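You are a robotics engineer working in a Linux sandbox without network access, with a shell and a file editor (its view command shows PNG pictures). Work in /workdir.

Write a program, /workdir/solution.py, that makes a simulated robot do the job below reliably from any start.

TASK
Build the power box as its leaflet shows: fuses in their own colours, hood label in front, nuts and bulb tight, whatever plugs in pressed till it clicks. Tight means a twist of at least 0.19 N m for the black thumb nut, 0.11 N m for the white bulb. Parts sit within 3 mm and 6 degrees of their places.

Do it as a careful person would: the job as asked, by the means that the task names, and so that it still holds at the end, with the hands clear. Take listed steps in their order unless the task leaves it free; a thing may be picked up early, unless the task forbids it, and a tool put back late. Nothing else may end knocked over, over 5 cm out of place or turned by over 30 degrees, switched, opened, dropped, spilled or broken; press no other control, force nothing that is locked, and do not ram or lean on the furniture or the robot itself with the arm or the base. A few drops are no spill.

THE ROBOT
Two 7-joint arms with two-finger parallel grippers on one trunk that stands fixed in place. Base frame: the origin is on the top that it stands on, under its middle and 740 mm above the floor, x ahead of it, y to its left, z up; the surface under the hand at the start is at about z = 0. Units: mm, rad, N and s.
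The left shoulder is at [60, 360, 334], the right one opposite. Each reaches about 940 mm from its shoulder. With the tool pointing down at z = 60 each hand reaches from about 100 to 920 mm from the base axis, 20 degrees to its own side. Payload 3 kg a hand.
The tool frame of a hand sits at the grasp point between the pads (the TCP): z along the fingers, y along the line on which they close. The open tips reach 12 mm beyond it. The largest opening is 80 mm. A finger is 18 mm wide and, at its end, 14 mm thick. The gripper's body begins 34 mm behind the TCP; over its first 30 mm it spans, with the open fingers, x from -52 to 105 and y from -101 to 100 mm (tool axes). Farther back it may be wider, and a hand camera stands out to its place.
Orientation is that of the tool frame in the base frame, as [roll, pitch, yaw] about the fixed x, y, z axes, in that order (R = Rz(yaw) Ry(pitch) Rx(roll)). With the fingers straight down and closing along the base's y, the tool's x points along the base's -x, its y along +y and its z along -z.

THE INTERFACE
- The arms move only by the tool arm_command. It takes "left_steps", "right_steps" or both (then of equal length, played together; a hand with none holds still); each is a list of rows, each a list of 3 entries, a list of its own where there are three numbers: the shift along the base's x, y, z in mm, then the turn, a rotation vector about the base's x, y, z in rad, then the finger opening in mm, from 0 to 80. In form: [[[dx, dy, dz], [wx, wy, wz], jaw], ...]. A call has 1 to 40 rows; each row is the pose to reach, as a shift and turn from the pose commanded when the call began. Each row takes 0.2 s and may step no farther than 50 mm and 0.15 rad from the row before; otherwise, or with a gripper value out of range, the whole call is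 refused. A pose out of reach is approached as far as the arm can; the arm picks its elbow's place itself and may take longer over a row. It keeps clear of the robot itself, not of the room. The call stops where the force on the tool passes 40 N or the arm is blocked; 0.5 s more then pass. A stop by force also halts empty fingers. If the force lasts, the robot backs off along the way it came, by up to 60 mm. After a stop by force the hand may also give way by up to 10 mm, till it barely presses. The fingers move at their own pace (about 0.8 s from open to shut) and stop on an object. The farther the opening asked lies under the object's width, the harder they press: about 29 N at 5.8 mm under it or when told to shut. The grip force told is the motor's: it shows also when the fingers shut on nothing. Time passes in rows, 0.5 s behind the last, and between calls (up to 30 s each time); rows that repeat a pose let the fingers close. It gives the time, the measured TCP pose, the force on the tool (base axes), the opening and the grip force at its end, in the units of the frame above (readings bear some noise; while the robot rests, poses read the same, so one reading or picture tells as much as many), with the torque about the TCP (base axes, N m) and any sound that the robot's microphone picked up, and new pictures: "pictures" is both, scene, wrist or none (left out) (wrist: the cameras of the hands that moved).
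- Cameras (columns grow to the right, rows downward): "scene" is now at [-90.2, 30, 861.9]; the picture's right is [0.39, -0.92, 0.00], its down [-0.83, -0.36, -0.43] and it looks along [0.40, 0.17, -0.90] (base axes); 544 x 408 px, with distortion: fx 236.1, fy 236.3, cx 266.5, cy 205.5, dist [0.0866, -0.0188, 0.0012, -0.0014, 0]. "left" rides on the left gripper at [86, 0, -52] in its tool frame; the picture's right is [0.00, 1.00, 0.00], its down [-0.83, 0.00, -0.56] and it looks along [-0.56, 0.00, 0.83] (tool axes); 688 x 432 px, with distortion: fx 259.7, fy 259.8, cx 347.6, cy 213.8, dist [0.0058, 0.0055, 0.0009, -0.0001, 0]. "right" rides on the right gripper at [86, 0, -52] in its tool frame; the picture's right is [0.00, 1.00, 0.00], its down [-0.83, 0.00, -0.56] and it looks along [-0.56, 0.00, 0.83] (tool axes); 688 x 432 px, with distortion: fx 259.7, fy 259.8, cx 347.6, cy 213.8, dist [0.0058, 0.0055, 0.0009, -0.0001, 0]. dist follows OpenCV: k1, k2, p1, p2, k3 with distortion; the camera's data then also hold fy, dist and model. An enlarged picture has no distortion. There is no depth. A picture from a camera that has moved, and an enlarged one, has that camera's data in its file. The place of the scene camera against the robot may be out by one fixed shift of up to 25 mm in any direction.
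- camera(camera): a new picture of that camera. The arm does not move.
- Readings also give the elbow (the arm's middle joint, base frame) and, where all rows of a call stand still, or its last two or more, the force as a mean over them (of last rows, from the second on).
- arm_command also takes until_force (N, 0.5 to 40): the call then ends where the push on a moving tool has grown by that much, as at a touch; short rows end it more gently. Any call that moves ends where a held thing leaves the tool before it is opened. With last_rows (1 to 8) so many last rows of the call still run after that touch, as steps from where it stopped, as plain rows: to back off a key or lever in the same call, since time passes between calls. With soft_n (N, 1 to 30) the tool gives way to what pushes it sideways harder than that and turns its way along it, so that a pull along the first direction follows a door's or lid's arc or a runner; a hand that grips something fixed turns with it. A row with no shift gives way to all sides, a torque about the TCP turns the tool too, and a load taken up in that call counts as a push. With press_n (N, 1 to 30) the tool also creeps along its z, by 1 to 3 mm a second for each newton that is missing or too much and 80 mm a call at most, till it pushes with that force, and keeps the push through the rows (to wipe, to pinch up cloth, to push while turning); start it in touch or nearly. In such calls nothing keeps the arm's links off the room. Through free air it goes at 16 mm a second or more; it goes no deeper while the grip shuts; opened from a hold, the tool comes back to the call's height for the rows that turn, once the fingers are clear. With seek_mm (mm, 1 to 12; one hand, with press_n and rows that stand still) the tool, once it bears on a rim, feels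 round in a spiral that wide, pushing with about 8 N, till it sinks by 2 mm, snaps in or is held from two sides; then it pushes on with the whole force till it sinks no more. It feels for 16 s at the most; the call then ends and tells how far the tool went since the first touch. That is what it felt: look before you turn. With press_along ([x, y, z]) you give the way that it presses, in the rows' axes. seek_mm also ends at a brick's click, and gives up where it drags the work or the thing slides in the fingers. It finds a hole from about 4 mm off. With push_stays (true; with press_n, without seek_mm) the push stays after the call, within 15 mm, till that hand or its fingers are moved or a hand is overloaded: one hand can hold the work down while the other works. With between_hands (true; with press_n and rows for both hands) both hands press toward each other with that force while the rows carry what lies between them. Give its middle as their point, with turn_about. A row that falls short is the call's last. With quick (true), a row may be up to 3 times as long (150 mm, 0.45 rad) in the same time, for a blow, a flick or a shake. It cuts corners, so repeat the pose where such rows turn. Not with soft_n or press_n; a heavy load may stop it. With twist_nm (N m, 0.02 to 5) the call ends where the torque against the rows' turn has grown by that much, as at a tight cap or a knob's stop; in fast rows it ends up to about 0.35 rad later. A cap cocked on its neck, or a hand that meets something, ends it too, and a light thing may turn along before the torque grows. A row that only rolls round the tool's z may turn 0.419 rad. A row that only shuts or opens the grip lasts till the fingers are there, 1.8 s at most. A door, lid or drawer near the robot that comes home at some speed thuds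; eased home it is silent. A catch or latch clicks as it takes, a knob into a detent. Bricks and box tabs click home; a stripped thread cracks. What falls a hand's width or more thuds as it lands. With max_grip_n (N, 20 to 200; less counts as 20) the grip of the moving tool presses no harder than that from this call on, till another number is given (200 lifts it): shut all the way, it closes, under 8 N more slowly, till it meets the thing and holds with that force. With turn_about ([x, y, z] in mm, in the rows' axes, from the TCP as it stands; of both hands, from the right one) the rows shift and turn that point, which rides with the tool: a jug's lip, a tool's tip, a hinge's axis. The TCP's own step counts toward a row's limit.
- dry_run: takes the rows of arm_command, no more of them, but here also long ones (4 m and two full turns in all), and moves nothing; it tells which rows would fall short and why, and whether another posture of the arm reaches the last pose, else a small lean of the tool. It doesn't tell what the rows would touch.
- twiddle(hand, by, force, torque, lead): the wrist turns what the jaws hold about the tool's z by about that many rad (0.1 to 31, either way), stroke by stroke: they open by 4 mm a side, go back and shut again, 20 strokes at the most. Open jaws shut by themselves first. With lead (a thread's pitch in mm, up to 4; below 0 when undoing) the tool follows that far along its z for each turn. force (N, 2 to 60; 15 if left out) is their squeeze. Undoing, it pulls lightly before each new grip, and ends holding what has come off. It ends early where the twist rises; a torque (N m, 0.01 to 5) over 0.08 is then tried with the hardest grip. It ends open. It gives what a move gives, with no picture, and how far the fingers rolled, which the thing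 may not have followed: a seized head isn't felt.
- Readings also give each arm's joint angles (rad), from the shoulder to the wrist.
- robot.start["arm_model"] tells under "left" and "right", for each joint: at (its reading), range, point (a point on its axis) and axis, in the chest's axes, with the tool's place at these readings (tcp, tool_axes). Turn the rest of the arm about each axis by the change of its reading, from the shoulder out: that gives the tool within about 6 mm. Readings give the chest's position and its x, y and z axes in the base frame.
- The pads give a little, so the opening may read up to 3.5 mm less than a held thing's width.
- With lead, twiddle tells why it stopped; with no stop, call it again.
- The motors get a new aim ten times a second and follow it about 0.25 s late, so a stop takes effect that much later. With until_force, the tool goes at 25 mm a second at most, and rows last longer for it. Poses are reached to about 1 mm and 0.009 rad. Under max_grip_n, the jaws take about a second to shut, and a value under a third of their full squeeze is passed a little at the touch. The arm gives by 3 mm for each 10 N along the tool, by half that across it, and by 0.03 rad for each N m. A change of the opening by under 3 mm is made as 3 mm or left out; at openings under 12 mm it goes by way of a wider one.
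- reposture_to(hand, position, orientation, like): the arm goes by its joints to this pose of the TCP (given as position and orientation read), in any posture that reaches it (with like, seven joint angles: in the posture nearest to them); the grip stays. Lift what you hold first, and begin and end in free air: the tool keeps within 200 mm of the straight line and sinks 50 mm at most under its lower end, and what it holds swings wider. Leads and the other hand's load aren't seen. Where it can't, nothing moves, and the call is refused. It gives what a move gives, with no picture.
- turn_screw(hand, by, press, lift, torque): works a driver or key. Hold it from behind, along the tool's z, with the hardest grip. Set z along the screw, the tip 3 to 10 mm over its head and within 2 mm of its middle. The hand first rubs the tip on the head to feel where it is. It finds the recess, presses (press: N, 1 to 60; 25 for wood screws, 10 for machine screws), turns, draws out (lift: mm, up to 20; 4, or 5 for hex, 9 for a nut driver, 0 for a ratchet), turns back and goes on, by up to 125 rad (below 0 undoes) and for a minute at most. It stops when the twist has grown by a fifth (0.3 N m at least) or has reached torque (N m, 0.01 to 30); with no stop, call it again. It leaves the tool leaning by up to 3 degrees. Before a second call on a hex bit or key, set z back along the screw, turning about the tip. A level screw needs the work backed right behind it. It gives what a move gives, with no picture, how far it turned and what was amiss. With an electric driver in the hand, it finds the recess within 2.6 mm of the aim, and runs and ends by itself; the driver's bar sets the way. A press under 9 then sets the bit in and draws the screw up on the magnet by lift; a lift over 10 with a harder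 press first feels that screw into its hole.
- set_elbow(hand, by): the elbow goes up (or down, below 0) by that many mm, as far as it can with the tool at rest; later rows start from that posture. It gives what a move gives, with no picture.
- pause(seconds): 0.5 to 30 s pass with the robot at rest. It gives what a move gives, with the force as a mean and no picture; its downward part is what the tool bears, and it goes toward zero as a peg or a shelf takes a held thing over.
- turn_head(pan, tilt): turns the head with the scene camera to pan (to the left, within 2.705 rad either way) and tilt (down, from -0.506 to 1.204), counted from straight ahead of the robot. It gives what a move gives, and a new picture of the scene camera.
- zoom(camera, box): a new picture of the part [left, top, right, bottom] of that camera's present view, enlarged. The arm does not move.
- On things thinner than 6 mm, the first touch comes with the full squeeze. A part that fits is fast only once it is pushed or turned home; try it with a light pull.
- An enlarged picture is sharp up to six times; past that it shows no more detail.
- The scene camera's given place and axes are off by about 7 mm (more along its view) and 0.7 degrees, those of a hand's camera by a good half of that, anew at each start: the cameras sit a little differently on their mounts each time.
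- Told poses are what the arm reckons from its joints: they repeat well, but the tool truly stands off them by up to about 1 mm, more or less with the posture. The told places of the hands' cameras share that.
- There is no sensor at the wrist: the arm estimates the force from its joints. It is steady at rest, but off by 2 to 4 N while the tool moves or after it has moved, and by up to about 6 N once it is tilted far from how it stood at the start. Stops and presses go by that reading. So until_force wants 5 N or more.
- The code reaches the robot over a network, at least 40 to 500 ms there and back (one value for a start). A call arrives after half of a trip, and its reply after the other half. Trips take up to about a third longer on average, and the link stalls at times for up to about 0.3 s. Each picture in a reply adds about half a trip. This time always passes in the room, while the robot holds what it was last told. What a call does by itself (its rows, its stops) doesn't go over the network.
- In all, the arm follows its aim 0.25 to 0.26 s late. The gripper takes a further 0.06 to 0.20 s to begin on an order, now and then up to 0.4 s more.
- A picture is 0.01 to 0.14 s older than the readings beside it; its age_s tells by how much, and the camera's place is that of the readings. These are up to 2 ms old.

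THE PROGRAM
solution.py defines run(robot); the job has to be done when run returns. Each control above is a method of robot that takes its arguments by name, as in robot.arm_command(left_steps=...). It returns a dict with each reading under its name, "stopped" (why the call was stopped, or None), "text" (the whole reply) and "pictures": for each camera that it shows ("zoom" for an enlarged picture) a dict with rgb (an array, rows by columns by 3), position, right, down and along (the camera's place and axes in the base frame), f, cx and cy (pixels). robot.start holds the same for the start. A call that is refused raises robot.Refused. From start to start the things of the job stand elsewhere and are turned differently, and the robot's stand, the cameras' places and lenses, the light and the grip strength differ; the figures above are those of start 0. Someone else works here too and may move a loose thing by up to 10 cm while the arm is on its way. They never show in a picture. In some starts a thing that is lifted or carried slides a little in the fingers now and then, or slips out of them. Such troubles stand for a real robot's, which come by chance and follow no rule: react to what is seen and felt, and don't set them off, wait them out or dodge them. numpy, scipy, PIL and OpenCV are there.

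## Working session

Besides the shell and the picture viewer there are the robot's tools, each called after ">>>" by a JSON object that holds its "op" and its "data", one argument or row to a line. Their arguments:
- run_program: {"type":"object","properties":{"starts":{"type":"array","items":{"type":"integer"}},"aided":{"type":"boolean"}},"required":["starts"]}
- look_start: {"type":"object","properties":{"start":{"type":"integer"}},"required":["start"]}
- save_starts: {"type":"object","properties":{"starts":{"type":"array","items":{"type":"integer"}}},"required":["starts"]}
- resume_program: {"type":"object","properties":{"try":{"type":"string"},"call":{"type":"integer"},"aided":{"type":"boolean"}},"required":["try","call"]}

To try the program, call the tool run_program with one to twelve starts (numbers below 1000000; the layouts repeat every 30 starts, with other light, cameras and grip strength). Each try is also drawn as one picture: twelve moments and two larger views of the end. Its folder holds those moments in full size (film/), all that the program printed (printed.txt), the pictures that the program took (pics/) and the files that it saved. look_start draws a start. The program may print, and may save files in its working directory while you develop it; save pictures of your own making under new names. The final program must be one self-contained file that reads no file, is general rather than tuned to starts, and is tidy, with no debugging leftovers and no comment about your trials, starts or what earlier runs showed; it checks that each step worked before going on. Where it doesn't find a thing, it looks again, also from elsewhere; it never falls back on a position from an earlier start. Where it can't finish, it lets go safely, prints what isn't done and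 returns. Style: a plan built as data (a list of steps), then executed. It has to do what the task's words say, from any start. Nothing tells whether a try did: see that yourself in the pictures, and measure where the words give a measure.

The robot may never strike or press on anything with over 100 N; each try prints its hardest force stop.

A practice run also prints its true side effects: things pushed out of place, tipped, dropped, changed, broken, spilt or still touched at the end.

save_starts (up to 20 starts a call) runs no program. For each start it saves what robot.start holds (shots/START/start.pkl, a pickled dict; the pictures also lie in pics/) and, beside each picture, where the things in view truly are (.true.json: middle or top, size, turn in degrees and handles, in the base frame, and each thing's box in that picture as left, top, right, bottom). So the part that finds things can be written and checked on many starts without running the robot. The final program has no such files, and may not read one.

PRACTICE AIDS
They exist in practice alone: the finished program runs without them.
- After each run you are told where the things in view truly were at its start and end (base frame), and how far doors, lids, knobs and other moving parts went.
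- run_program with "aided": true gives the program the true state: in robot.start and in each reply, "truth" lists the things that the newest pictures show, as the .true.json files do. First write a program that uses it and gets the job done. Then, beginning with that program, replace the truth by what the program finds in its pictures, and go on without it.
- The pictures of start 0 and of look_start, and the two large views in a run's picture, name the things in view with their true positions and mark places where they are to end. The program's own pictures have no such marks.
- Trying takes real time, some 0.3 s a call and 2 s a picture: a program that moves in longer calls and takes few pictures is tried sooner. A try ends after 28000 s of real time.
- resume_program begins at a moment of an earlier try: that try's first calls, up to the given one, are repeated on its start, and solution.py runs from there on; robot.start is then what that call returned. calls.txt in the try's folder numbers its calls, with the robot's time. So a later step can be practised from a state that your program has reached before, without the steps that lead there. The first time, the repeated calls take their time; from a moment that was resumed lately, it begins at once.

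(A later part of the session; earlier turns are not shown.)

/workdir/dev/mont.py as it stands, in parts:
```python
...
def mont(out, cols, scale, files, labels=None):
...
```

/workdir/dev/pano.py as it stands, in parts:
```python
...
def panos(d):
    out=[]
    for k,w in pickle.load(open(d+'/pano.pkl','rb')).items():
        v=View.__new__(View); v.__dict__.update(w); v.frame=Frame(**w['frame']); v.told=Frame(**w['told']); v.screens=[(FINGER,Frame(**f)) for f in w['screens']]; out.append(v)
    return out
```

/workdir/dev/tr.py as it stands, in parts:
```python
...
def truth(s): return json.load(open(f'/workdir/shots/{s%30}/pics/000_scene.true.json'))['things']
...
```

```bash
cd /workdir; cat src/30_kinematics.py src/40_parts.py src/50_search.py
```

```text
# ---------------------------------------------------------------------------
# Arm kinematics
# ---------------------------------------------------------------------------

LINK_RADIUS = 65


def cross_matrix(v):
    return np.cross(np.eye(3), v)


class Chain:
    """The joints of one arm; all methods work on many postures at once."""

    def __init__(self, model, chest):
        self.at = np.array(model["at"])
        self.low, self.high = np.array(model["range"]).T
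        self.points, self.axes = chest(model["point"]), unit(model["axis"]) @ chest.R.T
        u, _, vt = np.linalg.svd(np.array(model["tool_axes"]).T)
        self.tool = chest @ Frame(model["tcp"], u @ vt)
        self.shoulder = self.points[0]

    def forward(self, q):
        """Tool places and axes, and the points and axes of all joints."""
        R, p = np.tile(np.eye(3), (len(q), 1, 1)), np.zeros((len(q), 3))
        points, axes = [], []
        for point, axis, angle in zip(self.points, self.axes, (q - self.at).T):
            points.append(R @ point + p)
            axes.append(R @ axis)
            K = cross_matrix(axis)
            R = R @ (np.eye(3) + np.sin(angle)[:, None, None] * K + (1 - np.cos(angle))[:, None, None] * (K @ K))
            p = points[-1] - R @ point
        return R @ self.tool.p + p, R @ self.tool.R, np.stack(points, 1), np.stack(axes, 1)

    def margin(self, q):
        return np.minimum(q - self.low, self.high - q).min(-1)

    def strain(self, q):
        """How awkward postures are (elbow swung aside, joints near their ends), and the gradient of that."""
        under, over = np.maximum(0, self.low + 0.35 - q), np.maximum(0, q - self.high + 0.35)
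        rest = q * (0.03, 0, 0.3, 0, 0.1, 0, 0)
        return (rest * q + 12 * (under ** 2 + over ** 2)).sum(-1), 2 * rest + 24 * (over - under)

    def solve(self, places, axes, q, steps=60, relax=True):
        """Postures for tool poses, starting from q, and whether each one reaches its pose."""
        q = np.array(q, float)
        for step in range(steps + 1):
            p, R, points, joint_axes = self.forward(q)
            error = np.c_[(places - p) / 300, Rotation.from_matrix(axes @ R.transpose(0, 2, 1)).as_rotvec()]
            if step == steps:
                return q, np.linalg.norm(error, axis=1) < 0.003
            J = np.concatenate([np.cross(joint_axes, p[:, None] - points) / 300, joint_axes], 2).transpose(0, 2, 1)
            ease = np.clip(np.minimum(q - self.low, self.high - q) / 0.1, 0.02, 1)[:, :, None]
            JT = J.transpose(0, 2, 1) * ease
            inverse = JT @ np.linalg.inv(J @ JT + 3e-4 * np.eye(6))
            drift = -0.12 * self.strain(q)[1][..., None] * (relax and step < steps - 6)
            move = (drift + inverse @ (error[..., None] - J @ drift))[..., 0]
            move *= np.minimum(1, 0.35 / np.maximum(np.abs(move).max(1, keepdims=True), 1e-9))
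            q = np.clip(q + move, self.low + 0.01, self.high - 0.01)

    def seeds(self, places, axes, swing):
        """Starting postures that face the places, with the elbow swung aside by `swing` and the wrist turned to suit."""
        q = np.tile([0, 0.1, swing, 2.2, 0.6 * swing, 0.9, 0], (len(places), 1)).astype(float)
        for joint, goal in ((0, places - self.shoulder), (6, axes[:, :, 0])):
            p, R, _, joint_axes = self.forward(q)
            now = p - self.shoulder if joint == 0 else R[:, :, 0]
            axis = joint_axes[:, joint]
            now = now - axis * (now * axis).sum(1, keepdims=True)
            angle = np.arctan2((np.cross(now, goal) * axis).sum(1), (now * goal).sum(1))
            middle = (self.low[joint] + self.high[joint]) / 2
            q[:, joint] = (angle - middle + np.pi) % (2 * np.pi) + middle - np.pi
        return np.clip(q, self.low + 0.1, self.high - 0.1)

    def balls(self, q):
        """Centres of balls of LINK_RADIUS that cover the arm from its elbow to its wrist."""
        p, R, points, axes = self.forward(q)
        elbow, wrist = points[:, 3], points[:, 4]
        return np.stack([points[:, 2], elbow + 55 * axes[:, 3], elbow - 55 * axes[:, 3],
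                         *(wrist + t * (elbow - wrist) for t in (0.25, 0.5, 0.75)),
                         wrist + 55 * axes[:, 5], wrist - 55 * axes[:, 5], p - 200 * R[:, :, 2]], 1)


# ---------------------------------------------------------------------------
# The gripper, in its tool frame
# ---------------------------------------------------------------------------

def slab(x, y, z):
    """A level rectangle between two pairs of bounds."""
    return ring(np.mean(x), np.mean(y), z, np.ptp(x), np.ptp(y))


def loft(*rings):
    return Solid(rings, None, edges=False)


FINGER = Shape([loft(slab((-8.8, 9), (0, 15), -6.4), slab((-8.8, 9), (0, 14.2), 9.5), slab((-7, 7), (0, 13), 11.3)),
                loft(slab((-10.4, 10.4), (15, 24), -21.3), slab((-9, 9), (8, 15.4), -6.4)),
                loft(slab((-11.4, 11.4), (11.5, 26.5), -36), slab((-11.4, 11.4), (11.5, 26), -22))])
PALM = Shape([loft(slab((-32, 32), (-101, 101), -110), slab((-32, 32), (-101, 101), -85),
                   slab((-21, 21), (-101, 101), -60), slab((-14, 14), (-100, 100), -34)),
              loft(slab((-52, -28), (-16, 16), -84), slab((-52, -28), (-16, 16), -46)),
              loft(slab((73, 110), (-16, 16), -87), slab((73, 110), (-16, 16), -47)),
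              loft(slab((28, 82), (-12, 12), -100), slab((28, 82), (-12, 12), -70)),
              lathe(0, 0, [(46, -200), (46, -110)], None, 12, edges=False)])
FINGER_SKIN, PALM_SKIN = FINGER.skin(4), PALM.skin(11)
FINGER_EDGES = np.array([
    [(9.0, 9.37, 9.1), (9.11, 9.32, -6.4)], [(8.05, 0.59, 9.77), (8.98, 14.2, 9.36)],
    [(8.98, 14.2, 9.36), (9.14, 14.25, -6.38)], [(9.12, 7.94, -6.42), (-7.87, 7.97, -6.38)],
    [(-7.87, 7.97, -6.38), (-7.94, 0.29, -6.15)], [(9.12, 7.94, -6.42), (10.52, 16.61, -21.57)],
    [(9.14, 15.41, -6.13), (10.41, 24.06, -21.03)], [(11.39, 11.62, -23.57), (10.88, 15.91, -23.32)]])


def finger_frames(opening):
    return [flat(0, opening / 2), flat(0, -opening / 2, yaw=180)]


def finger_lines(opening):
    one = FINGER_EDGES + Y * opening / 2
    return Lines(*np.concatenate([one, one * (1, -1, 1)]).transpose(1, 0, 2))


# ---------------------------------------------------------------------------
# The parts; each frame sits under the middle of the part as it stands when built in
# ---------------------------------------------------------------------------

ROUND = 24


@dataclass(frozen=True)
class Grip:
    """The pads close across `width`, along the bearing `across` of the part.

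    `height` is where they hold it from straight above, `slanted` where they may hold it at a slant, and
    `depths` how far back from those places they may stay."""
    across: float
    width: float
    height: float
    slanted: tuple = ()
    depths: tuple = (0, 4, 8)


@dataclass(eq=False)
class Kind:
    """`symmetry` counts the like poses in a full turn about z; `lying` lists the other ways to rest on a table."""
    name: str
    solids: list
    colour: str
    symmetry: int = 1
    grips: tuple = ()
    lying: tuple = ()

    @cached_property
    def radius(self):
        return np.linalg.norm(np.ptp(np.vstack([s.rings.reshape(-1, 3) for s in self.solids]), axis=0)) / 2

    @cached_property
    def shape(self):
        return Shape(self.solids, np.clip(self.radius / 40, 0.7, 2.5))

    @cached_property
    def middle(self):
        return (self.shape.corners.min(0) + self.shape.corners.max(0)) / 2

    @cached_property
    def skin(self):
        return self.shape.skin(np.clip(self.radius / 8, 5, 12))

    @cached_property
    def spins(self):
        return [flat(0, 0, yaw=360 * k / self.symmetry) for k in range(self.symmetry)]

    @cached_property
    def holds(self):
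        return Holds(self)

    @cached_property
    def paint(self):
        """Points on the coloured faces: their places, normals and indices into COLOURS."""
        spacing, patches = self.radius / 7, []
        for solid in self.solids:
            if solid.colour in COLOURS:
                points, normals = solid.surface(spacing)
                bare = [self.shape.gap((p + 0.4 * n)[None]) > 0 or solid.mark for p, n in zip(points, normals)]
                patches.append(np.c_[points, normals, np.full(len(points), list(COLOURS).index(solid.colour))][bare])
        patches = np.vstack(patches)
        return patches[:, :3], patches[:, 3:6], patches[:, 6].astype(int)

    def plain(self, frame):
        """The like pose of a round part that has its x level and its y rising; any other part's as it is."""
        if self.symmetry != ROUND or abs(frame.R[2, 2]) > 0.9999:
            return frame
        return frame @ flat(0, 0, yaw=np.degrees(np.arctan2(-frame.R[2, 0], frame.R[2, 1])))

    def apart(self, a, b):
        """How far the middle moves, and by how many degrees the part turns, between two poses of it."""
        if self.symmetry == ROUND:
            degrees = angle_between(a.R[:, 2], b.R[:, 2])
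        else:
            degrees = min(np.degrees(np.linalg.norm(a.step_to(b @ spin)[3:])) for spin in self.spins)
        return np.linalg.norm(a(self.middle) - b(self.middle)), degrees

    def alike(self, a, b, mm, degrees=12):
        return np.less(self.apart(a, b), (mm, degrees)).all()

    def lowest(self, frame):
        return frame(self.shape.corners)[:, 2].min()

    def resting(self, x, y, R, level=0.0):
        """The part turned by R, with its middle over (x, y) and its lowest point on the level."""
        return Frame((*((x, y) - (R @ self.middle)[:2]), level - (self.shape.corners @ R[2]).min()), R)


def both(make):
    return [make(side) for side in (-1, 1)]


def fuse(colour):
    return Kind(f"{colour} fuse", [
        block(0, 0, 29, 9, 12, 34, colour, 1), *both(lambda s: block(8.5 * s, 0, 7.8, 1.5, 0, 12, "steel")),
        *both(lambda s: slot(8.5 * s, 0, 4, 2.4, 34, "steel"))], colour, 2,
        (Grip(90, 9, 27, (23,)), Grip(0, 29, 27, (17, 22), (0, 4, 8, 11))), (about(X, 90), about(Y, 90)))


WELLS = [(x, y) for x in (-80, -40, 0) for y in (-26, 26)]
STUDS = (-112, 32)
GLOBE = [(22.5 * np.cos(a), 43.5 + 22.5 * np.sin(a)) for a in np.radians(np.arange(-60, 85, 12))]

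CHASSIS = Kind("chassis", [
    block(0, 0, 288.2, 143.9, 0, 14, "dark", 3), slot(0, 0, 276.5, 132.5, 22, corner=2), slot(0, 0, 268.2, 124.1, 22),
    *both(lambda s: block(136.2 * s, 0, 4, 131, 14, 22, "dark", edges=False)),
    *both(lambda s: block(0, 64.1 * s, 275, 4, 14, 22, "dark", edges=False)),
    block(-40, 0, 120, 94, 14, 32, "dark", 3), *(circle(x, y, 16.6, 32) for x, y in WELLS),
    *(lathe(x, 0, [(6.9, 14), (6.9, 81.5)], "dark") for x in STUDS),
    *(lathe(x, 0, [(3, 81.5), (3, 99), (2.8, 100.5)], "steel") for x in STUDS),
    block(78, -42, 36, 18, 14, 30, "red", 2), block(78, 42, 36, 18, 14, 30, "blue", 2),
    *(slot(78 + x, y, 8.9, 2.5, 30) for x in (-8.5, 8.5) for y in (-42, 42)),
    block(78, 0, 32.1, 32.1, 14, 30, "white", 2), *(slot(78 + x, y, 7.1, 2.5, 30) for x in (-8, 8) for y in (-8, 8)),
    block(119.1, 0, 11.4, 57, 14, 29.8, "dark"), slot(119.1, 0, 2.5, 48.6, 29.8)], "dark")
CELL = Kind("cell", [
    lathe(0, 0, [(16, 0), (16, 65.3), (15.3, 66)], "blue"), circle(0, 0, 13.5, 66, "red"),
    lathe(0, 0, [(6.5, 66), (6.5, 68)], "steel")], "blue", ROUND, (Grip(0, 32, 61, (56, 45, 33), (0, 4)),),
    (about(X, 90), about(X, 180)))
RED_FUSE, BLUE_FUSE = fuse("red"), fuse("blue")
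RELAY = Kind("relay", [
    block(0, 0, 28, 28, 12, 38.5, "yellow", 1),
    *(block(x, y, 6.3, 1.5, 0, 12, "steel") for x in (-8, 8) for y in (-8, 8))], "yellow", 2,
    (Grip(90, 28, 32, (27,)), Grip(0, 28, 32, (27,)), Grip(90, 28, 39)), (about(X, 90), about(Y, 90)))
BOARD = Kind("charger board", [
    block(0, 0, 1.8, 47.5, 0, 58, "green"), block(0, 0, 9.6, 35.6, 36.4, 56.8, "steel")], "green", 2,
    (Grip(0, 9.6, 51, (47,)), Grip(90, 47.5, 51, (45, 35), (0, 4, 8, 11)), Grip(0, 9.6, 56)), (about(Y, 84), about(X, 90)))
PLATE = Kind("contact plate", [
    block(0, 0, 168, 80, 0, 6, "orange", 10), block(0, 0, 59, 13, 6, 18, "dark", 1),
    *both(lambda s: circle(72 * s, 0, 3.5, 6)), *both(lambda s: slot(0, 26 * s, 108, 14, 6))], "orange", 2,
    (Grip(90, 13, 19, (21,), (0, 2)), Grip(0, 59, 19, (21,), (0, 2))))
NUT = Kind("thumb nut", [
    lathe(0, 0, [(12.4, 3.5), (12.4, 15)], "dark"), circle(0, 0, 3.1, 15),
    lathe(0, 0, [(7, 0), (7, 3.5)], "dark", edges=False)], "dark", ROUND, (Grip(0, 25, 14, (9,), (0, 4, 8, 11)),),
    (about(X, 90), about(X, 180)))
HOOD = Kind("hood", [
    block(0, 0, 283.4, 139.6, 0, 105, "orange"), block(0, 0, 69.5, 14, 122.5, 135, "dark", 1),
    *both(lambda s: block(30 * s, 0, 9, 12, 105, 122.5, "dark", edges=False)),
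    lathe(-92, 0, [(14, 105), (14, 124.5)], "white"), circle(-92, 0, 9, 124.5),
    lathe(92, 0, [(13, 105), (13, 121.5)], "dark"), circle(92, 0, 7.5, 121.5)], "orange", 1,
    (Grip(90, 14, 130, (129,), (0, 4)), Grip(0, 69.5, 130, (129,), (0, 4))))
PLUG = Kind("plug", [
    lathe(0, 0, [(4.75, 0), (4.75, 13)], "red"), lathe(0, 0, [(12, 13), (12, 19)], "red"),
    lathe(0, 0, [(7.3, 19), (7.3, 26.5)], "red"),
    lathe(0, 0, [(11.5, 26.5), (12.8, 28), (12.8, 40.3), (11.3, 42)], "red")], "red", ROUND,
    (Grip(0, 25.5, 36, (33, 29)),), (about(X, 91), about(X, 180)))
BULB = Kind("bulb", [
    lathe(0, 0, [(6, 0), (6, 14)], "steel"), lathe(0, 0, [(9, 14), (11, 24)], "white"), lathe(0, 0, GLOBE, "white")],
    "white", ROUND, (Grip(0, 45, 46, (43.5,), (2,)),), (about(X, 68),))
RACK = Kind("rack", [
    block(0, 0, 280, 70, 0, 20, "wood", 3), slot(10, 0, 24, 20, 20), circle(110, 0, 5.1, 20),
    *(slot(x, 0, 26, 2.7, 20) for x in (-110, -50))], "wood")
STAND = Kind("bulb stand", [lathe(0, 0, [(30, 0), (30, 22)], "wood"), circle(0, 0, 7, 22)], "wood", ROUND)
LEAFLET = Kind("leaflet", [
    Solid([slab((0.571 * z, 190 - 0.11 * z), (-211, 211), z) for z in np.linspace(0, 266, 12)], "print", edges=False),
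    slot(0, 0, 306, 422, 0, "white").at(Frame((76, 0, 133), about(Y, -60.3)))], "white")
MOUNTS = Kind("robot's feet", [
    lathe(0, 0, [(53, 0), (53, 48)], "steel", edges=False), block(-20, 0, 156, 62, 0, 102, "steel", edges=False),
    *both(lambda s: block(18, 360 * s, 226, 190, 0, 18, "steel", 40, edges=False)),
    *both(lambda s: block(25, 360 * s, 210, 150, 0, 70, "steel", 50, edges=False))], "steel")
COLUMNS = [*both(lambda s: lathe(60, 360 * s, [(70, 0), (70, 300)], "steel")), block(-20, 0, 80, 50, 100, 400, "steel")]
MAST = ((-5, 0, 100), (-80, 0, 860), 24)


# ---------------------------------------------------------------------------
# Finding things
# ---------------------------------------------------------------------------

def table_colour(view):
    """The colour of the table in a view of most of it."""
    pixels = view.project(np.mgrid[0:550:10, -400:400:10, 0:1].reshape(3, -1).T)
    columns, rows = pixels[view.inside(pixels)].astype(int).T
    return np.median(view.rgb[rows, columns], 0)


class Tints:
    """How well each pixel of a view suits each of COLOURS, from -1 to 1; 0 where the fingers are in the way."""

    TAKEN = -0.3

    def __init__(self, view, table):
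        self.view = view
        logs = np.log((cv2.GaussianBlur(view.rgb, (3, 3), 0) + np.float32(8)) / np.float32(table + 8))
        features = logs[..., 0] - logs[..., 1], logs[..., 2] - logs[..., 1], logs.max(-1)
        self.maps = np.ones((len(COLOURS), *view.rgb.shape[:2]), np.float16)
        for index, bounds in enumerate(COLOURS.values()):
            self.maps[index] = np.clip(np.minimum.reduce([np.minimum(f - low, high - f) / soft for f, (low, high), soft
                                                          in zip(features, bounds, (0.04, 0.04, 0.12))]), -1, 1)
        self.maps[:, view.rgb.max(-1) == 0] = 0
        for shape, frame in view.screens:
            for solid in shape.solids:
                self.maps[(slice(None), *self.cover(frame(solid.rings), 1.5))] = 0

    def cover(self, rings, margin):
        """Rows and columns of the pixels on a convex body, or up to `margin` mm beside it."""
        points = rings.reshape(-1, 3)
        hull = cv2.convexHull(np.round(self.view.project(points)).astype(np.int32))
        mask = np.zeros(self.maps.shape[1:], np.uint8)
        cv2.fillConvexPoly(mask, hull, 1)
        cv2.polylines(mask, [hull], True, 1, 1 + int(2 * margin * self.view.focal[0] / max(self.view.depth(points).mean(), 50)))
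        x, y, wide, high = cv2.boundingRect(mask)
        rows, columns = np.nonzero(mask[y:y + high, x:x + wide])
        return rows + y, columns + x

    def explain(self, solids, frame):
        """Takes the pixels that these solids account for out of the search for other things."""
        for solid in (s for s in solids if s.colour):
            rows, columns = self.cover(frame(solid.rings), 3 if solid.colour != "print" else 8)
            if solid.colour in COLOURS:
                own = self.maps[list(COLOURS).index(solid.colour), rows, columns] > -0.9
                rows, columns = rows[own], columns[own]
            self.maps[:, rows, columns] = np.where(self.maps[:, rows, columns] == 0, 0, self.TAKEN)

    def at(self, colours, points):
        pixels = self.view.project(points) + 0.5
        inside = self.view.inside(pixels)
        pixels = np.where(inside[..., None], pixels, 0).astype(int)
        return self.maps[colours, pixels[..., 1], pixels[..., 0]].astype(np.float32) * inside

    def around(self, colour, points, radius):
        """The mean suitability for a colour within about `radius` mm of each point."""
        shrink = max(1.0, radius * self.view.focal[0] / self.view.depth(points).mean() / 2)
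        small = cv2.resize(self.maps[list(COLOURS).index(colour)].astype(np.float32), None, fx=1 / shrink, fy=1 / shrink,
                           interpolation=cv2.INTER_AREA)
        pixels = self.view.project(points)
        columns, rows = np.clip(pixels / shrink, 0, np.array(small.shape[::-1]) - 1).astype(int).T
        return cv2.GaussianBlur(small, (0, 0), 1.2)[rows, columns] * self.view.inside(pixels)

    def agreement(self, kind, places, axes):
        """For many poses of a kind: the area that shows in its colours less that which doesn't, and all that shows."""
        points, normals, colours = kind.paint
        points = placed(points, places, axes)
        facing = np.maximum(0, (unit(self.view.frame.p - points) * (normals @ axes.transpose(0, 2, 1))).sum(-1))
        values = self.at(colours, points)
        return (facing * values).sum(1), (facing * (values != 0)).sum(1)


def table_outline(tints):
    """The table's corners, from where its colour shows."""
    grid = np.mgrid[-150:900:10, -1100:1100:10, 0:1][..., 0].transpose(1, 2, 0)
    shows = np.any([t.at(0, grid) > 0 for t in tints], 0)
    labels, count = ndimage.label(ndimage.binary_dilation(ndimage.binary_opening(shows, iterations=2)))
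    sizes = np.bincount(labels[labels > 0])
    return cv2.boxPoints(cv2.minAreaRect(grid[sizes[labels] > 0.08 * sizes.max()][:, :2].astype(np.float32)))


def within(outline, points, margin=0):
    """Which points lie inside a rectangle by at least the margin."""
    sides = outline[[1, 3]] - outline[0]
    along = (points[..., :2] - outline[0]) @ unit(sides).T
    return ((along > margin) & (along < np.linalg.norm(sides, axis=1) - margin)).all(-1)


def settled(kind, frame, shift):
    """The pose that its weight would give a thing seen at about this pose, and the doubt that is left."""
    frame = kind.plain(frame)
    rests = [spin.R @ R[2] for R in (np.eye(3), *kind.lying) for spin in kind.spins]
    up = frame.R @ max(rests, key=lambda v: v @ frame.R[2])
    tilt, middle = angle_between(up, Z), frame(kind.middle)
    R = about(np.cross(up, Z), tilt) @ frame.R
    level = Frame(middle - R @ kind.middle, R)
    if not kind.lying or (tilt < 12 and abs(kind.lowest(level)) < 3.5):
        return level.raised(-kind.lowest(level)), doubt((shift, shift, 1.2), (0.5, 0.5, 1 + 40 * shift / kind.radius))
    return frame, doubt(shift, 4)


def colour_poses(kind, tints, spots):
    """Poses near the spots at which a kind covers its colours best, best first."""
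    key = kind.paint[0][kind.paint[2] == list(COLOURS).index(kind.colour)].mean(0)
    heights = np.arange(5, 125, 7.0) if kind.lying else [key[2]]
    grid = np.vstack([np.c_[spots, np.full(len(spots), z)] for z in heights])
    heat = sum(t.around(kind.colour, grid, kind.radius / 3) + 1 for t in tints) - 0.001 * grid[:, 2]
    seeds = []
    for _ in range(10):
        seeds.append(grid[heat.argmax()])
        heat[np.linalg.norm((grid - seeds[-1]) * (1, 1, 0.5), axis=1) < 0.7 * kind.radius] = -np.inf
    starts = [[about(Z, yaw) @ R for yaw in np.arange(0, 360, 12)] for R in (np.eye(3), *kind.lying)]
    axes = np.tile(np.array(starts), (len(seeds), 1, 1, 1))
    middles = np.broadcast_to(np.repeat(seeds, len(starts), 0)[:, None], axes.shape[:-1])

    def best_of(middles, axes):
        places = middles - axes @ key
        places[..., 2] *= bool(kind.lying)
        scores, shown = sum(np.array(t.agreement(kind, places.reshape(-1, 3), axes.reshape(-1, 3, 3))) for t in tints)
        low = (axes[..., 2, :] @ kind.skin.T).min(-1) + places[..., 2]
        scores = scores.reshape(low.shape) - shown.reshape(low.shape) * np.maximum(-0.03 * (low + 2), 0.001 * low)
        best = np.arange(len(scores)), scores.argmax(1)
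        return middles[best], axes[best], scores[best]

    middles, axes, scores = best_of(middles, axes)
    rng, free = np.random.default_rng(0), (1, 1, 1) if kind.lying else (0, 0, 1)
    for size, keep in zip((1, 1, 0.7, 0.7, 0.5, 0.35, 0.25, 0.15, 0.1, 0.06), (40, 24, 16, 12, 10, 8, 8, 8, 8, 8)):
        top = np.argsort(-scores)[:keep]
        steps = rng.normal(size=(len(top), 50, 6)) * size * rng.random((len(top), 50, 1)) * (np.arange(50) > 0)[:, None]
        turns = Rotation.from_rotvec(steps[..., 3:].reshape(-1, 3) * free * 0.35).as_matrix().reshape(len(top), 50, 3, 3)
        middles, axes, scores = best_of(middles[top, None] + steps[..., :3] * kind.radius / 4, turns @ axes[top, None])
    return [Frame(middles[i] - axes[i] @ key, axes[i]) for i in np.argsort(-scores)]


def likeness(kind, fit, tints):
    """How much a fitted pose looks like the thing, by edges and by colours; about 1 at best."""
    scores, shown = sum(np.array(t.agreement(kind, *stacked([fit.frame]))) for t in tints)
    return 0.5 * fit.support + 0.5 * scores[0] / max(shown[0], 0.15 * len(kind.paint[0]))


def search(kind, tints, spots, others):
    """The likeliest pose of a kind near the spots, and its likeness."""
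    pairs, best, tried = [(kind.shape, t.view) for t in tints], (-1, None), []
    for pose in colour_poses(kind, tints, spots)[:6]:
        if any(kind.alike(pose, other, 0.15 * kind.radius) for other in tried):
            continue
        tried.append(pose)
        guess, cov = settled(kind, pose, 1.5 + kind.radius / 60)
        fit = fit_edges(pairs, guess, cov, others)
        best = max(best, (likeness(kind, fit, tints), fit.frame), key=lambda b: b[0])
    return best
```

```bash
cd /workdir; cat src/60_room.py src/70_arm.py; cat solution.py dev/core.py dev/tr.py dev/pano.py dev/tsearch.py
```

```text
# ---------------------------------------------------------------------------
# Keeping clear
# ---------------------------------------------------------------------------

def finger_skin(opening):
    return np.vstack([f(FINGER_SKIN) for f in finger_frames(opening)])


class Room:
    """Obstacles: things as maps of their heights, and the robot's tall bodies as rods (end, end, radius)."""

    CORNER, SIZE = np.array([-400, -1000]), (2000, 1400)

    def __init__(self, items, rods):
        self.rods, self.maps, self.outlines = rods, {}, []
        for kind, frame in items:
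            for solid in (s for s in kind.solids if not s.mark):
                rings = frame(solid.rings)
                for layer in zip(rings[:-1], rings[1:]):
                    points = np.vstack(layer)
                    hull = cv2.convexHull(np.round((points[:, :2] - self.CORNER) * 16).astype(np.int32))
                    self.outlines.append((points[:, 2].max(), hull))
        self.outlines.sort(key=lambda outline: outline[0])

    def heights(self, points, margin):
        """The greatest height within `margin` of each point's place."""
        if margin not in self.maps:
            self.maps[margin] = grid = np.zeros(self.SIZE, np.float32)
            for top, hull in self.outlines:
                cv2.fillConvexPoly(grid, hull, top, shift=4)
                cv2.polylines(grid, [hull], True, top, max(1, int(2 * margin - 1)), shift=4)
        cells = np.clip(points[..., :2] - self.CORNER + 0.5, 0, np.array(self.SIZE[::-1]) - 1).astype(int)
        return self.maps[margin][cells[..., 1], cells[..., 0]]

    def over(self, points, beside, above):
        return (points[..., 2] - self.heights(points, beside) > above).all(-1)

    def off_rods(self, points, margin):
        free = np.ones(len(points), bool)
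        for a, b, radius in self.rods:
            offsets, span = points - a, np.subtract(b, a)
            offsets -= np.clip(offsets @ span / max(span @ span, 1), 0, 1)[..., None] * span
            free &= np.einsum("nij,nij->ni", offsets, offsets).min(1) > (radius + margin) ** 2
        return free

    def fits_hand(self, places, axes, opening, margin, drop=1.5):
        """Whether the fingers keep `margin` aside and `drop` above everything, and the palm somewhat more."""
        free = self.over(placed(finger_skin(opening), places, axes), margin, drop)
        palm = placed(PALM_SKIN, places[free], axes[free])
        free[free] = self.over(palm, margin + 2, max(drop, margin + 2)) & self.off_rods(palm[:, ::3], margin + 6)
        return free

    def crowding(self, places, axes, opening):
        """A cost for each pose of the hand: nothing with ample room, infinite where it would touch."""
        cost = np.full(len(places), np.inf)
        left = np.arange(len(places))
        for margin, price in ((1.5, 3.0), (4, 1.0), (9, 0.3), (16, 0.0)):
            left = left[self.fits_hand(places[left], axes[left], opening, margin)]
            cost[left] = price
        return cost

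    def fits_arm(self, chain, q):
        balls = chain.balls(q)
        return self.over(balls, LINK_RADIUS, LINK_RADIUS) & self.off_rods(balls, LINK_RADIUS + 5)


def postures(chain, room, places, axes, rise=0.0):
    """The least awkward clear posture for each tool pose, from which the tool can also rise, and its cost."""
    best, cost = np.zeros((len(places), 7)), np.full(len(places), np.inf)
    for swings in ((0,), (1, -1), (1.9, -1.9)):
        todo = np.flatnonzero((cost > 0.8) & (np.linalg.norm(places - chain.shoulder, axis=1) < 960))
        if len(todo) == 0:
            break
        index = np.tile(todo, len(swings))
        q = np.vstack([chain.seeds(places[todo], axes[todo], swing) for swing in swings])
        q, good = chain.solve(places[index], axes[index], q, 45)
        good &= (chain.margin(q) > 0.08) & room.fits_arm(chain, q)
        if rise and good.any():
            above, reached = chain.solve(places[index[good]] + rise * Z, axes[index[good]], q[good], 12, relax=False)
            good[good] = reached & (chain.margin(above) > 0.05) & room.fits_arm(chain, above)
        for i, posture, strain in zip(index[good], q[good], chain.strain(q[good])[0]):
            if strain < cost[i]:
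                best[i], cost[i] = posture, strain
    return best, cost


def swings_clear(chain, room, start, end, opening, load):
    """Whether the arm, with the points of its load, can go straight by its joints between two postures."""
    q = start + np.linspace(0, 1, 5 + int(np.abs(end - start).max() / 0.035))[:, None] * (end - start)
    places, axes, _, _ = chain.forward(q)
    under_way = np.minimum(np.abs(q - start).max(1), np.abs(q - end).max(1)) > 0.12
    for some, margin in ((slice(None), 4), (under_way, 16)):
        cargo = placed(load, places[some], axes[some])
        if not (room.fits_hand(places[some], axes[some], opening, margin, margin).all()
                and room.over(cargo, margin, margin).all() and room.off_rods(cargo, margin).all()):
            return False
    return room.fits_arm(chain, q).all()


def mild_swings(chain, start, end):
    """Postures that cut a swing into parts in which the tool strays little from a straight line."""
    places = chain.forward(start + np.linspace(0, 1, 15)[:, None] * (end - start))[0]
    line = places[0] + np.linspace(0, 1, 15)[:, None] * (places[-1] - places[0])
    if np.linalg.norm(places - line, axis=1).max() < 140 and places[:, 2].min() > line[:, 2].min() - 30:
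        return [end]
    return mild_swings(chain, start, (start + end) / 2) + mild_swings(chain, (start + end) / 2, end)


def find_route(chain, room, start, end, opening, load):
    """How far to rise straight up, and the postures to swing through to a place straight above the end's."""
    ends = np.array([start, end])
    places, axes, _, _ = chain.forward(ends)
    lifted = []
    for level in np.r_[0, np.arange(places[:, 2].min() + 30, 480, 35)]:
        rises = np.maximum(0, level - places[:, 2])
        q, reached = chain.solve(places + rises[:, None] * Z, axes, ends, 15, relax=False)
        if level and not (reached.all() and room.fits_arm(chain, q).all()
                          and room.fits_hand(places + rises[:, None] * Z, axes, opening, 1.5).all()):
            break
        lifted.append((rises[0], *q))
        if swings_clear(chain, room, *q, opening, load):
            return rises[0], mild_swings(chain, *q)
    draws = np.random.default_rng(0).normal(size=(150, 7)) * np.linspace(0.1, 0.8, 150)[:, None]
    for k, draw in enumerate(draws):
        rise, a, b = lifted[-1 - k % min(3, len(lifted))]
        via = np.clip((a + b) / 2 + draw, chain.low + 0.1, chain.high - 0.1)
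        if swings_clear(chain, room, a, via, opening, load) and swings_clear(chain, room, via, b, opening, load):
            return rise, mild_swings(chain, a, via) + mild_swings(chain, via, b)
    return None


# ---------------------------------------------------------------------------
# Choosing grasps
# ---------------------------------------------------------------------------

JAW_ROOM = 6
HOVER = 50


class Holds:
    """All ways to hold a kind of part, as tool frames in the part's frame.

    Holds of one family differ only by the part's symmetry, so one may end what another began."""

    def __init__(self, kind):
        frames, self.grips, prices, pitches = [], [], [], []
        for rank, grip in enumerate(kind.grips):
            stations = [(0, grip.height, 0, 0.0)] + [
                (pitch, height, depth, 3 + abs(pitch) / 60 + 0.3 * k + depth / 5) for pitch in np.arange(-172.5, 181, 7.5)
                for k, height in enumerate(grip.slanted) for depth in grip.depths]
            for (pitch, height, depth, price), flip in itertools.product(stations, (0, 180)[:1 + kind.symmetry % 2]):
                R = about(Z, grip.across + 90 + flip) @ about(Y, 180 + pitch)
                hold = Frame(height * Z - depth * R[:, 2], R)
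                if PALM.gap(hold.inv(kind.skin)) > 3 and kind.shape.gap(hold(finger_skin(grip.width + 3))) > 1:
                    frames += [spin @ hold for spin in kind.spins]
                    self.grips.append(grip)
                    prices.append(price + 1.2 * rank)
                    pitches.append(price > 0)
        self.places, self.axes = stacked(frames)
        self.family = np.arange(len(frames)) // kind.symmetry
        self.price, self.slanted = np.array(prices), np.array(pitches)
        self.width = np.array([grip.width for grip in self.grips])[self.family]


@dataclass
class Way:
    """A pose of one arm's tool at a part, with the posture for it."""
    cost: float
    arm: "Arm"
    tool: Frame
    q: np.ndarray
    grip: Grip = None
    slanted: bool = False


class Stop:
    """A part at one pose, and the holds that each arm can take on it there."""

    def __init__(self, kind, frame, rooms, slanted, rise=HOVER):
        frame = kind.plain(frame)
        self.frame, self.rooms, self.holds, self.rise = frame, rooms, kind.holds, rise
        self.places, self.axes = frame(self.holds.places), frame.R @ self.holds.axes
        level = np.abs(self.axes[:, 2, 1]) < (0.17 if kind.symmetry == ROUND else 0.6)
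        usable = level & (self.axes[:, 2, 2] < -0.2) & (slanted | ~self.holds.slanted[self.holds.family])
        self.costs, self.solved = {}, {arm: {} for arm in rooms}
        for arm, room in rooms.items():
            self.costs[arm] = cost = np.full(len(usable), np.inf)
            near = usable & (np.linalg.norm(self.places - arm.chain.shoulder, axis=1) < 960)
            for width in np.unique(self.holds.width[near]):
                some = near & (self.holds.width == width)
                cost[some] = room.crowding(self.places[some], self.axes[some], width + JAW_ROOM)
            cost += 1 + self.axes[:, 2, 2]

    def family_costs(self, arm):
        return self.costs[arm].reshape(len(self.holds.price), -1).min(1)

    def ways(self, arm, families):
        """For each of these families the ways in which the arm can take one of its holds."""
        solved, cost = self.solved[arm], self.costs[arm]
        todo = np.flatnonzero(np.isfinite(cost) & np.isin(self.holds.family, [f for f in families if f not in solved]))
        solved.update({f: [] for f in families if f not in solved})
        found = postures(arm.chain, self.rooms[arm], self.places[todo], self.axes[todo], self.rise)
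        for i, q, strain in zip(todo, *found):
            f, tool = self.holds.family[i], Frame(self.places[i], self.axes[i])
            if np.isfinite(strain) and not arm.shuns(tool):
                solved[f].append(Way(cost[i] + strain, arm, tool, q, self.holds.grips[f], self.holds.slanted[f]))
        return [solved[f] for f in families]


def best_transfer(start, end):
    """The cheapest (cost, way to take, way to leave) of carrying a part between two stops; None if there is none."""
    best = (np.inf, None, None)
    for arm in start.rooms:
        floor = start.holds.price + start.family_costs(arm) + end.family_costs(arm)
        order = np.argsort(floor)[:np.isfinite(floor).sum()]
        for families in np.split(order, range(24, len(order), 24)):
            if len(families) == 0 or floor[families[0]] > best[0] - 1:
                break
            for f, takes, leaves in zip(families, start.ways(arm, families), end.ways(arm, families)):
                for take, leave in itertools.product(takes, leaves):
                    cost = (start.holds.price[f] + take.cost + leave.cost + 0.1 * np.abs(take.q - leave.q).max()
                            + 0.05 * np.abs(take.q - arm.q).max() + 0.3 * arm.parked)
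                    if cost < best[0]:
                        best = (cost, take, leave)
    return best


# ---------------------------------------------------------------------------
# The arms
# ---------------------------------------------------------------------------

class Setback(Exception):
    """A step didn't go as planned; it may be tried again after a fresh look."""


def listed(values):
    return [float(v) for v in values]


class Arm:
    """One arm with its gripper and camera. `readings` is shared by both arms and kept up to date."""

    def __init__(self, robot, readings, side):
        self.robot, self.readings, self.side = robot, readings, side
        self.sign = 1 if side == "left" else -1
        chest = Frame(readings["chest position"], np.array(readings["chest axes"]).T)
        self.chain = Chain(readings["arm_model"][side], chest)
        self.lens = View(readings["pictures"][side])
        self.mount, self.correction = self.tool.inv @ self.lens.told, Frame()
        self.jaw, self.parked, self.shunned = 80.0, False, []

    @property
    def tool(self):
        angles = self.readings[f"{self.side}_orientation"]
        return Frame(self.readings[f"{self.side}_position"], Rotation.from_euler("xyz", angles).as_matrix())

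    @property
    def q(self):
        return np.array(self.readings[f"{self.side}_joint angles"])

    @property
    def opening(self):
        return self.readings[f"{self.side}_gripper_width"]

    @property
    def force(self):
        return np.array(self.readings[f"{self.side}_contact_force"])

    @property
    def camera(self):
        """The camera's frame within the tool's."""
        return self.mount @ self.correction

    def rods(self, standing):
        """This arm's column, and its links too if it is `standing` by while the other one moves."""
        shoulder = self.chain.shoulder
        rods = [(shoulder * (1, 1, 0.2), shoulder, 66)]
        if standing:
            (p,), (R,), (points,), (axes,) = self.chain.forward(self.q[None])
            rods += [(shoulder - 60 * axes[1], shoulder + 60 * axes[1], 65), (shoulder, points[2], 75),
                     (points[3], points[4], 110), (p - 200 * R[:, 2], p - 60 * R[:, 2], 120)]
        return rods

    def shuns(self, tool):
        """Whether the arm has failed to get to such a pose before."""
        return any(np.linalg.norm(tool.p - other.p) < 12 and np.linalg.norm(other.step_to(tool)[3:]) < 0.2
                   for other in self.shunned)

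    def order(self, control, **arguments):
        reply = getattr(self.robot, control)(**arguments)
        self.readings.update(reply)
        return reply

    def rows(self, steps, **options):
        rows = [[listed(step[:3]), listed(step[3:]), float(self.jaw)] for step in steps]
        return self.order("arm_command", **{f"{self.side}_steps": rows}, **options)

    def glide(self, goal, stride=40, **options):
        """Moves in a straight line, by at most `stride` mm a row."""
        step = self.tool.step_to(goal)
        count = int(np.clip(np.ceil(max(np.linalg.norm(step[:3]) / stride, np.linalg.norm(step[3:]) / 0.12)), 1, 40))
        return self.rows([step * (k + 1) / count for k in range(count)], **options)

    def set_jaw(self, opening):
        self.jaw = np.clip(opening, 0, 80)
        return self.rows([np.zeros(6)])

    def swing(self, q, goal=None):
        """Goes by the joints to a posture, or to the pose `goal` in the posture nearest to it."""
        if goal is None:
            (p,), (R,), _, _ = self.chain.forward(q[None])
            goal = Frame(p, R)
        self.parked = False
        return self.order("reposture_to", hand=self.side, position=listed(goal.p), like=listed(q),
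                          orientation=listed(Rotation.from_matrix(goal.R).as_euler("xyz")))

    def zoom(self, low, high):
        """An enlarged picture that holds at least the pixels between the two corners."""
        size = self.lens.size
        half = size / 2 * np.clip(((high - low) / size).max(), 1 / 6, 1)
        middle = np.clip((low + high) / 2, half, size - half)
        box = [int(round(v)) for v in (*(middle - half), *(middle + half))]
        return self.robot.zoom(camera=self.side, box=box)["pictures"]["zoom"]

    def view(self, picture):
        view = View(picture, self.correction)
        view.screens = [(FINGER, self.tool @ frame) for frame in finger_frames(self.opening)]
        return view

    def look(self, points, border=12):
        """A view of these points, with so many mm around them."""
        self.lens.frame = self.tool @ self.camera
        pixels = np.clip(self.lens.project(points), 0, self.lens.size)
        pad = border * self.lens.focal[0] / max(self.lens.depth(points).mean(), 60)
        return self.view(self.zoom(pixels.min(0) - pad, pixels.max(0) + pad))

    def panorama(self, tiles):
        """The camera's whole view, put together from tiles x tiles enlarged pictures."""
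        size, picture = self.lens.size * tiles, None
        for corner in itertools.product(range(tiles), repeat=2):
            low = self.lens.size * corner / tiles
            tile = self.zoom(low - 3, low + self.lens.size / tiles + 3)
            focal = self.lens.focal[0] * tiles
            picture = picture or dict(tile, rgb=np.zeros((*size[::-1], 3), np.uint8), f=focal, fy=focal,
                                      cx=(size[0] - 1) / 2, cy=(size[1] - 1) / 2)
            scale = focal / tile["f"]
            warp = np.c_[scale * np.eye(2), (size - 1) / 2 - scale * np.array([tile["cx"], tile["cy"]])]
            cv2.warpAffine(tile["rgb"], warp, tuple(size), picture["rgb"], borderMode=cv2.BORDER_TRANSPARENT)
        return self.view(picture)

    def calibrate(self):
        """Finds where the camera truly sits on the gripper from pictures of the fingers."""
        pairs = []
        for opening in (80, 16):
            self.set_jaw(opening)
            lines = finger_lines(self.opening)
            for points in np.split(self.tool(lines.points), 2 if opening > 40 else 1):
                view = self.look(points, 10)
                view.frame, view.screens = self.tool.inv @ view.told, []
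                pairs.append((lines, view))
        fit = fit_edges(pairs, Frame(), doubt(4.5, 0.35))
        if fit.support > 0.6:
            self.correction = self.mount.inv @ fit.frame.inv @ self.mount
        return fit.support > 0.6

    def facing(self, eye, target, bearing):
        """The tool pose that aims the camera from `eye` at `target`, with the fingers toward the bearing."""
        along = unit(np.subtract(target, eye))
        right = unit(np.cross(about(Z, bearing)[:, 0], along))
        return Frame(eye, np.c_[right, np.cross(along, right), along]) @ self.camera.inv
import sys; sys.path.insert(0,'/workdir/dev')
from core import *
def run(robot):
    rd=dict(robot.start); arms=[Arm(robot,rd,s) for s in('left','right')]; out={}
    for a in arms:
        a.glide(Frame((a.tool.p[0]-20,a.tool.p[1],400),a.tool.R))
    for a in arms:
        eye=np.array([420,290*a.sign,590.]); g=a.facing(eye,eye-Z,0)
        q,c=postures(a.chain,Room([],[]),g.p[None],g.R[None]); a.swing(q[0],g)
        ok=a.calibrate(); print(ok,a.correction.p,end=' ')
    for a in arms:
        v=a.panorama(3); out[a.side]=v
    pickle.dump({k:dict(v.__dict__,screens=[f.__dict__ for s,f in v.screens],frame=v.frame.__dict__,told=v.told.__dict__) for k,v in out.items()},open('pano.pkl','wb'))
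import glob, pickle, sys, os, json
for _f in sorted(glob.glob('/workdir/src/*.py')):
    exec(compile(open(_f).read(), _f, 'exec'))
np.set_printoptions(precision=2,suppress=True,linewidth=170)
sys.path.insert(0,'/workdir/dev')
from mont import mont
def draw(view, items, scale=1, gamma=1):
    im=np.ascontiguousarray((255*(view.rgb[...,::-1]/255.)**gamma).astype(np.uint8))
    if scale!=1: im=cv2.resize(im,None,fx=scale,fy=scale,interpolation=cv2.INTER_CUBIC)
    for shape,frame in items:
        i=shape.seen_edges(frame.inv(view.frame.p)); P=frame(shape.points[i])
        P=P[(view.depth(P)>10)]; P=P[~view.screened(P)] if len(P) else P
        for u in (view.project(P)+.5)*scale-.5:
            if 0<=u[0]<im.shape[1]-2 and 0<=u[1]<im.shape[0]-1: im[int(round(u[1])),int(round(u[0]))]=(0,255,0); im[int(round(u[1]))+1-1,int(round(u[0]))+1]=(0,255,0)
    return im
def hef(v): return Frame(v[:3],turn(v[3:]))
"""truth helpers"""
from core import *
KINDS={'chassis':CHASSIS,'cell':CELL,'red fuse':RED_FUSE,'blue fuse':BLUE_FUSE,'relay':RELAY,'board':BOARD,'plate':PLATE,'nut':NUT,'hood':HOOD,'plug':PLUG,'bulb':BULB}
def kind_of(n): return next(k for s,k in KINDS.items() if s in n)
def truth(s): return json.load(open(f'/workdir/shots/{s%30}/pics/000_scene.true.json'))['things']
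def tframe(t):
    k=kind_of(t['name']); return k,flat(t['centre'][0],t['centre'][1],t['foot_top_z'][0],t['yaw'])
from tr import *
def panos(d):
    out=[]
    for k,w in pickle.load(open(d+'/pano.pkl','rb')).items():
        v=View.__new__(View); v.__dict__.update(w); v.frame=Frame(**w['frame']); v.told=Frame(**w['told']); v.screens=[(FINGER,Frame(**f)) for f in w['screens']]; out.append(v)
    return out
from pano import *
import time
ORDER=[LEAFLET,HOOD,CHASSIS,PLATE,RACK,STAND]+[CELL]*6+[BULB,RELAY,BOARD,PLUG,RED_FUSE,BLUE_FUSE,NUT,NUT]
def go(d,extra=False):
    s=int(d.split('start')[1]); V=panos(d); t0=time.time()
    tints=[Tints(v,table_colour(v)) for v in V]; out=table_outline(tints)
    for t in tints: t.explain(MOUNTS.solids+COLUMNS,Frame())
    spots=np.mgrid[-60:800:6,-1000:1000:6].reshape(2,-1).T; spots=spots[within(out,spots)]
    found=[]; T=truth(s); txt=[]
    for k in ORDER+([CELL,NUT,PLUG,RED_FUSE,BLUE_FUSE,BULB,BOARD,RELAY,STAND] if extra else []):
        sc,f=search(k,tints,spots,[(a.shape,b) for a,b in found])
        if len(found)>=len(ORDER): txt.append('x%s %.2f'%(k.name[:5],sc)); continue
        found.append((k,f))
        for t in tints: t.explain(k.solids,f)
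        c=[t for t in T if kind_of(t['name']) is k]; e=''
        if c:
            t=min(c,key=lambda t:np.linalg.norm(t['centre']-f(k.middle))); d_=np.linalg.norm(t['centre']-f(k.middle)); tl=angle_between(f.R[:,2],Z)
            dy=(f.yaw-t['yaw']+180/k.symmetry)%(360/k.symmetry)-180/k.symmetry if k.symmetry<24 and tl<30 else 0
            if d_>4 or abs(tl-t['tilt'])>5 or abs(dy)>4: e='!(%.0fmm tilt %.0f/%.0f yaw %.0f)'%(d_,tl,t['tilt'],dy)
        txt.append('%s %.2f%s'%(k.name[:5],sc,e))
    print(s,'%.0fs'%(time.time()-t0),' '.join(txt),flush=True)
    return V,found
if __name__=='__main__':
    ims=[]
    for d in sys.argv[1:]:
        V,found=go(glob.glob('/workdir/runs/'+d)[0],True); ims+=[draw(v,[(k.shape,f) for k,f in found])[50:1150] for v in V]
    mont('v/a.png',2,.45,ims[:4])
```

View /workdir/start0/pics/000_scene.png

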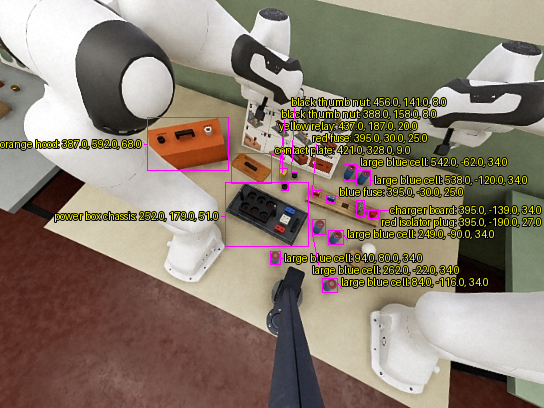

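```bash
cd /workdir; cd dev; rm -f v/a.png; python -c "
from pano import *
V=panos('/workdir/runs/011_start7')
mont('v/a.png',1,.7,[v.rgb[...,::-1][:1150] for v in V])
for t in truth(0): print(t)
"; cat mont.py; ls ../runs/011_start7
```

```text
{'name': 'power box chassis', 'centre': [252.0, 179.0, 51.0], 'size': [290.0, 146.0, 101.0], 'yaw': -95.0, 'tilt': 0, 'foot_top_z': [0.0, 101.0], 'box': [225, 182, 308, 246]}
{'name': 'large blue cell', 'centre': [94.0, 80.0, 34.0], 'size': [32.0, 32.0, 68.0], 'yaw': -170.0, 'tilt': 0, 'foot_top_z': [0.0, 68.0], 'box': [270, 251, 280, 264]}
{'name': 'large blue cell', 'centre': [262.0, -22.0, 34.0], 'size': [32.0, 32.0, 68.0], 'yaw': 94.0, 'tilt': 0, 'foot_top_z': [0.0, 68.0], 'box': [312, 219, 325, 234]}
{'name': 'large blue cell', 'centre': [249.0, -90.0, 34.0], 'size': [32.0, 32.0, 68.0], 'yaw': 104.0, 'tilt': 0, 'foot_top_z': [0.0, 68.0], 'box': [328, 230, 343, 244]}
{'name': 'large blue cell', 'centre': [538.0, -120.0, 34.0], 'size': [32.0, 32.0, 68.0], 'yaw': 176.0, 'tilt': 0, 'foot_top_z': [0.0, 68.0], 'box': [356, 170, 370, 185]}
{'name': 'large blue cell', 'centre': [84.0, -116.0, 34.0], 'size': [32.0, 32.0, 68.0], 'yaw': -70.0, 'tilt': 0, 'foot_top_z': [0.0, 68.0], 'box': [322, 278, 337, 292]}
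{'name': 'large blue cell', 'centre': [542.0, -62.0, 34.0], 'size': [32.0, 32.0, 68.0], 'yaw': 120.0, 'tilt': 0, 'foot_top_z': [0.0, 68.0], 'box': [343, 164, 356, 180]}
{'name': 'contact plate', 'centre': [421.0, 328.0, 9.0], 'size': [168.0, 80.0, 18.0], 'yaw': -102.0, 'tilt': 0, 'foot_top_z': [0.0, 18.0], 'box': [231, 153, 271, 183]}
{'name': 'red fuse', 'centre': [395.0, 30.0, 25.0], 'size': [29.0, 9.0, 34.0], 'yaw': -90.0, 'tilt': 0, 'foot_top_z': [8.0, 42.0], 'box': [312, 190, 321, 197]}
{'name': 'blue fuse', 'centre': [395.0, -30.0, 25.0], 'size': [29.0, 9.0, 34.0], 'yaw': -90.0, 'tilt': 0, 'foot_top_z': [8.0, 42.0], 'box': [326, 195, 335, 202]}
{'name': 'yellow relay', 'centre': [437.0, 187.0, 20.0], 'size': [28.0, 28.0, 39.0], 'yaw': 88.0, 'tilt': 0, 'foot_top_z': [0.0, 39.0], 'box': [279, 168, 287, 179]}
{'name': 'charger board', 'centre': [395.0, -139.0, 34.0], 'size': [10.0, 48.0, 58.0], 'yaw': -90.0, 'tilt': 3, 'foot_top_z': [5.0, 63.0], 'box': [356, 200, 364, 216]}
{'name': 'black thumb nut', 'centre': [388.0, 158.0, 8.0], 'size': [25.0, 25.0, 15.0], 'yaw': -121.0, 'tilt': 0, 'foot_top_z': [0.0, 15.0], 'box': [281, 183, 288, 190]}
{'name': 'black thumb nut', 'centre': [456.0, 141.0, 8.0], 'size': [25.0, 25.0, 15.0], 'yaw': 101.0, 'tilt': 0, 'foot_top_z': [0.0, 15.0], 'box': [291, 172, 297, 179]}
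{'name': 'orange hood', 'centre': [387.0, 592.0, 68.0], 'size': [284.0, 140.0, 135.0], 'yaw': 128.0, 'tilt': 0, 'foot_top_z': [0.0, 135.0], 'box': [147, 117, 228, 170]}
{'name': 'red isolator plug', 'centre': [395.0, -190.0, 27.0], 'size': [26.0, 26.0, 42.0], 'yaw': -90.0, 'tilt': 0, 'foot_top_z': [6.0, 48.0], 'box': [368, 209, 378, 218]}
#!/usr/bin/env python3
"""mont.py out cols scale files... : montage"""
import sys, cv2, numpy as np, os
def mont(out, cols, scale, files, labels=None):
    ims=[]
    for i,f in enumerate(files):
        im=cv2.imread(f) if isinstance(f,str) else f.copy()
        if scale!=1: im=cv2.resize(im,None,fx=scale,fy=scale,interpolation=cv2.INTER_CUBIC if scale>1 else cv2.INTER_AREA)
        lab=labels[i] if labels else (os.path.basename(f)[:-4] if isinstance(f,str) else str(i))
        cv2.putText(im,lab,(3,14),0,.45,(0,0,0),3);cv2.putText(im,lab,(3,14),0,.45,(0,255,255),1)
        ims.append(im)
    h=max(i.shape[0] for i in ims);w=max(i.shape[1] for i in ims)
    rows=(len(ims)+cols-1)//cols
    M=np.zeros((rows*h,cols*w,3),np.uint8)
    for k,im in enumerate(ims):
        M[k//cols*h:k//cols*h+im.shape[0],k%cols*w:k%cols*w+im.shape[1]]=im
    cv2.imwrite(out,M)
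if __name__=='__main__':
    mont(sys.argv[1],int(sys.argv[2]),float(sys.argv[3]),sys.argv[4:])
calls.txt
film
film.png
pano.pkl
pics
printed.txt
solution.py
```

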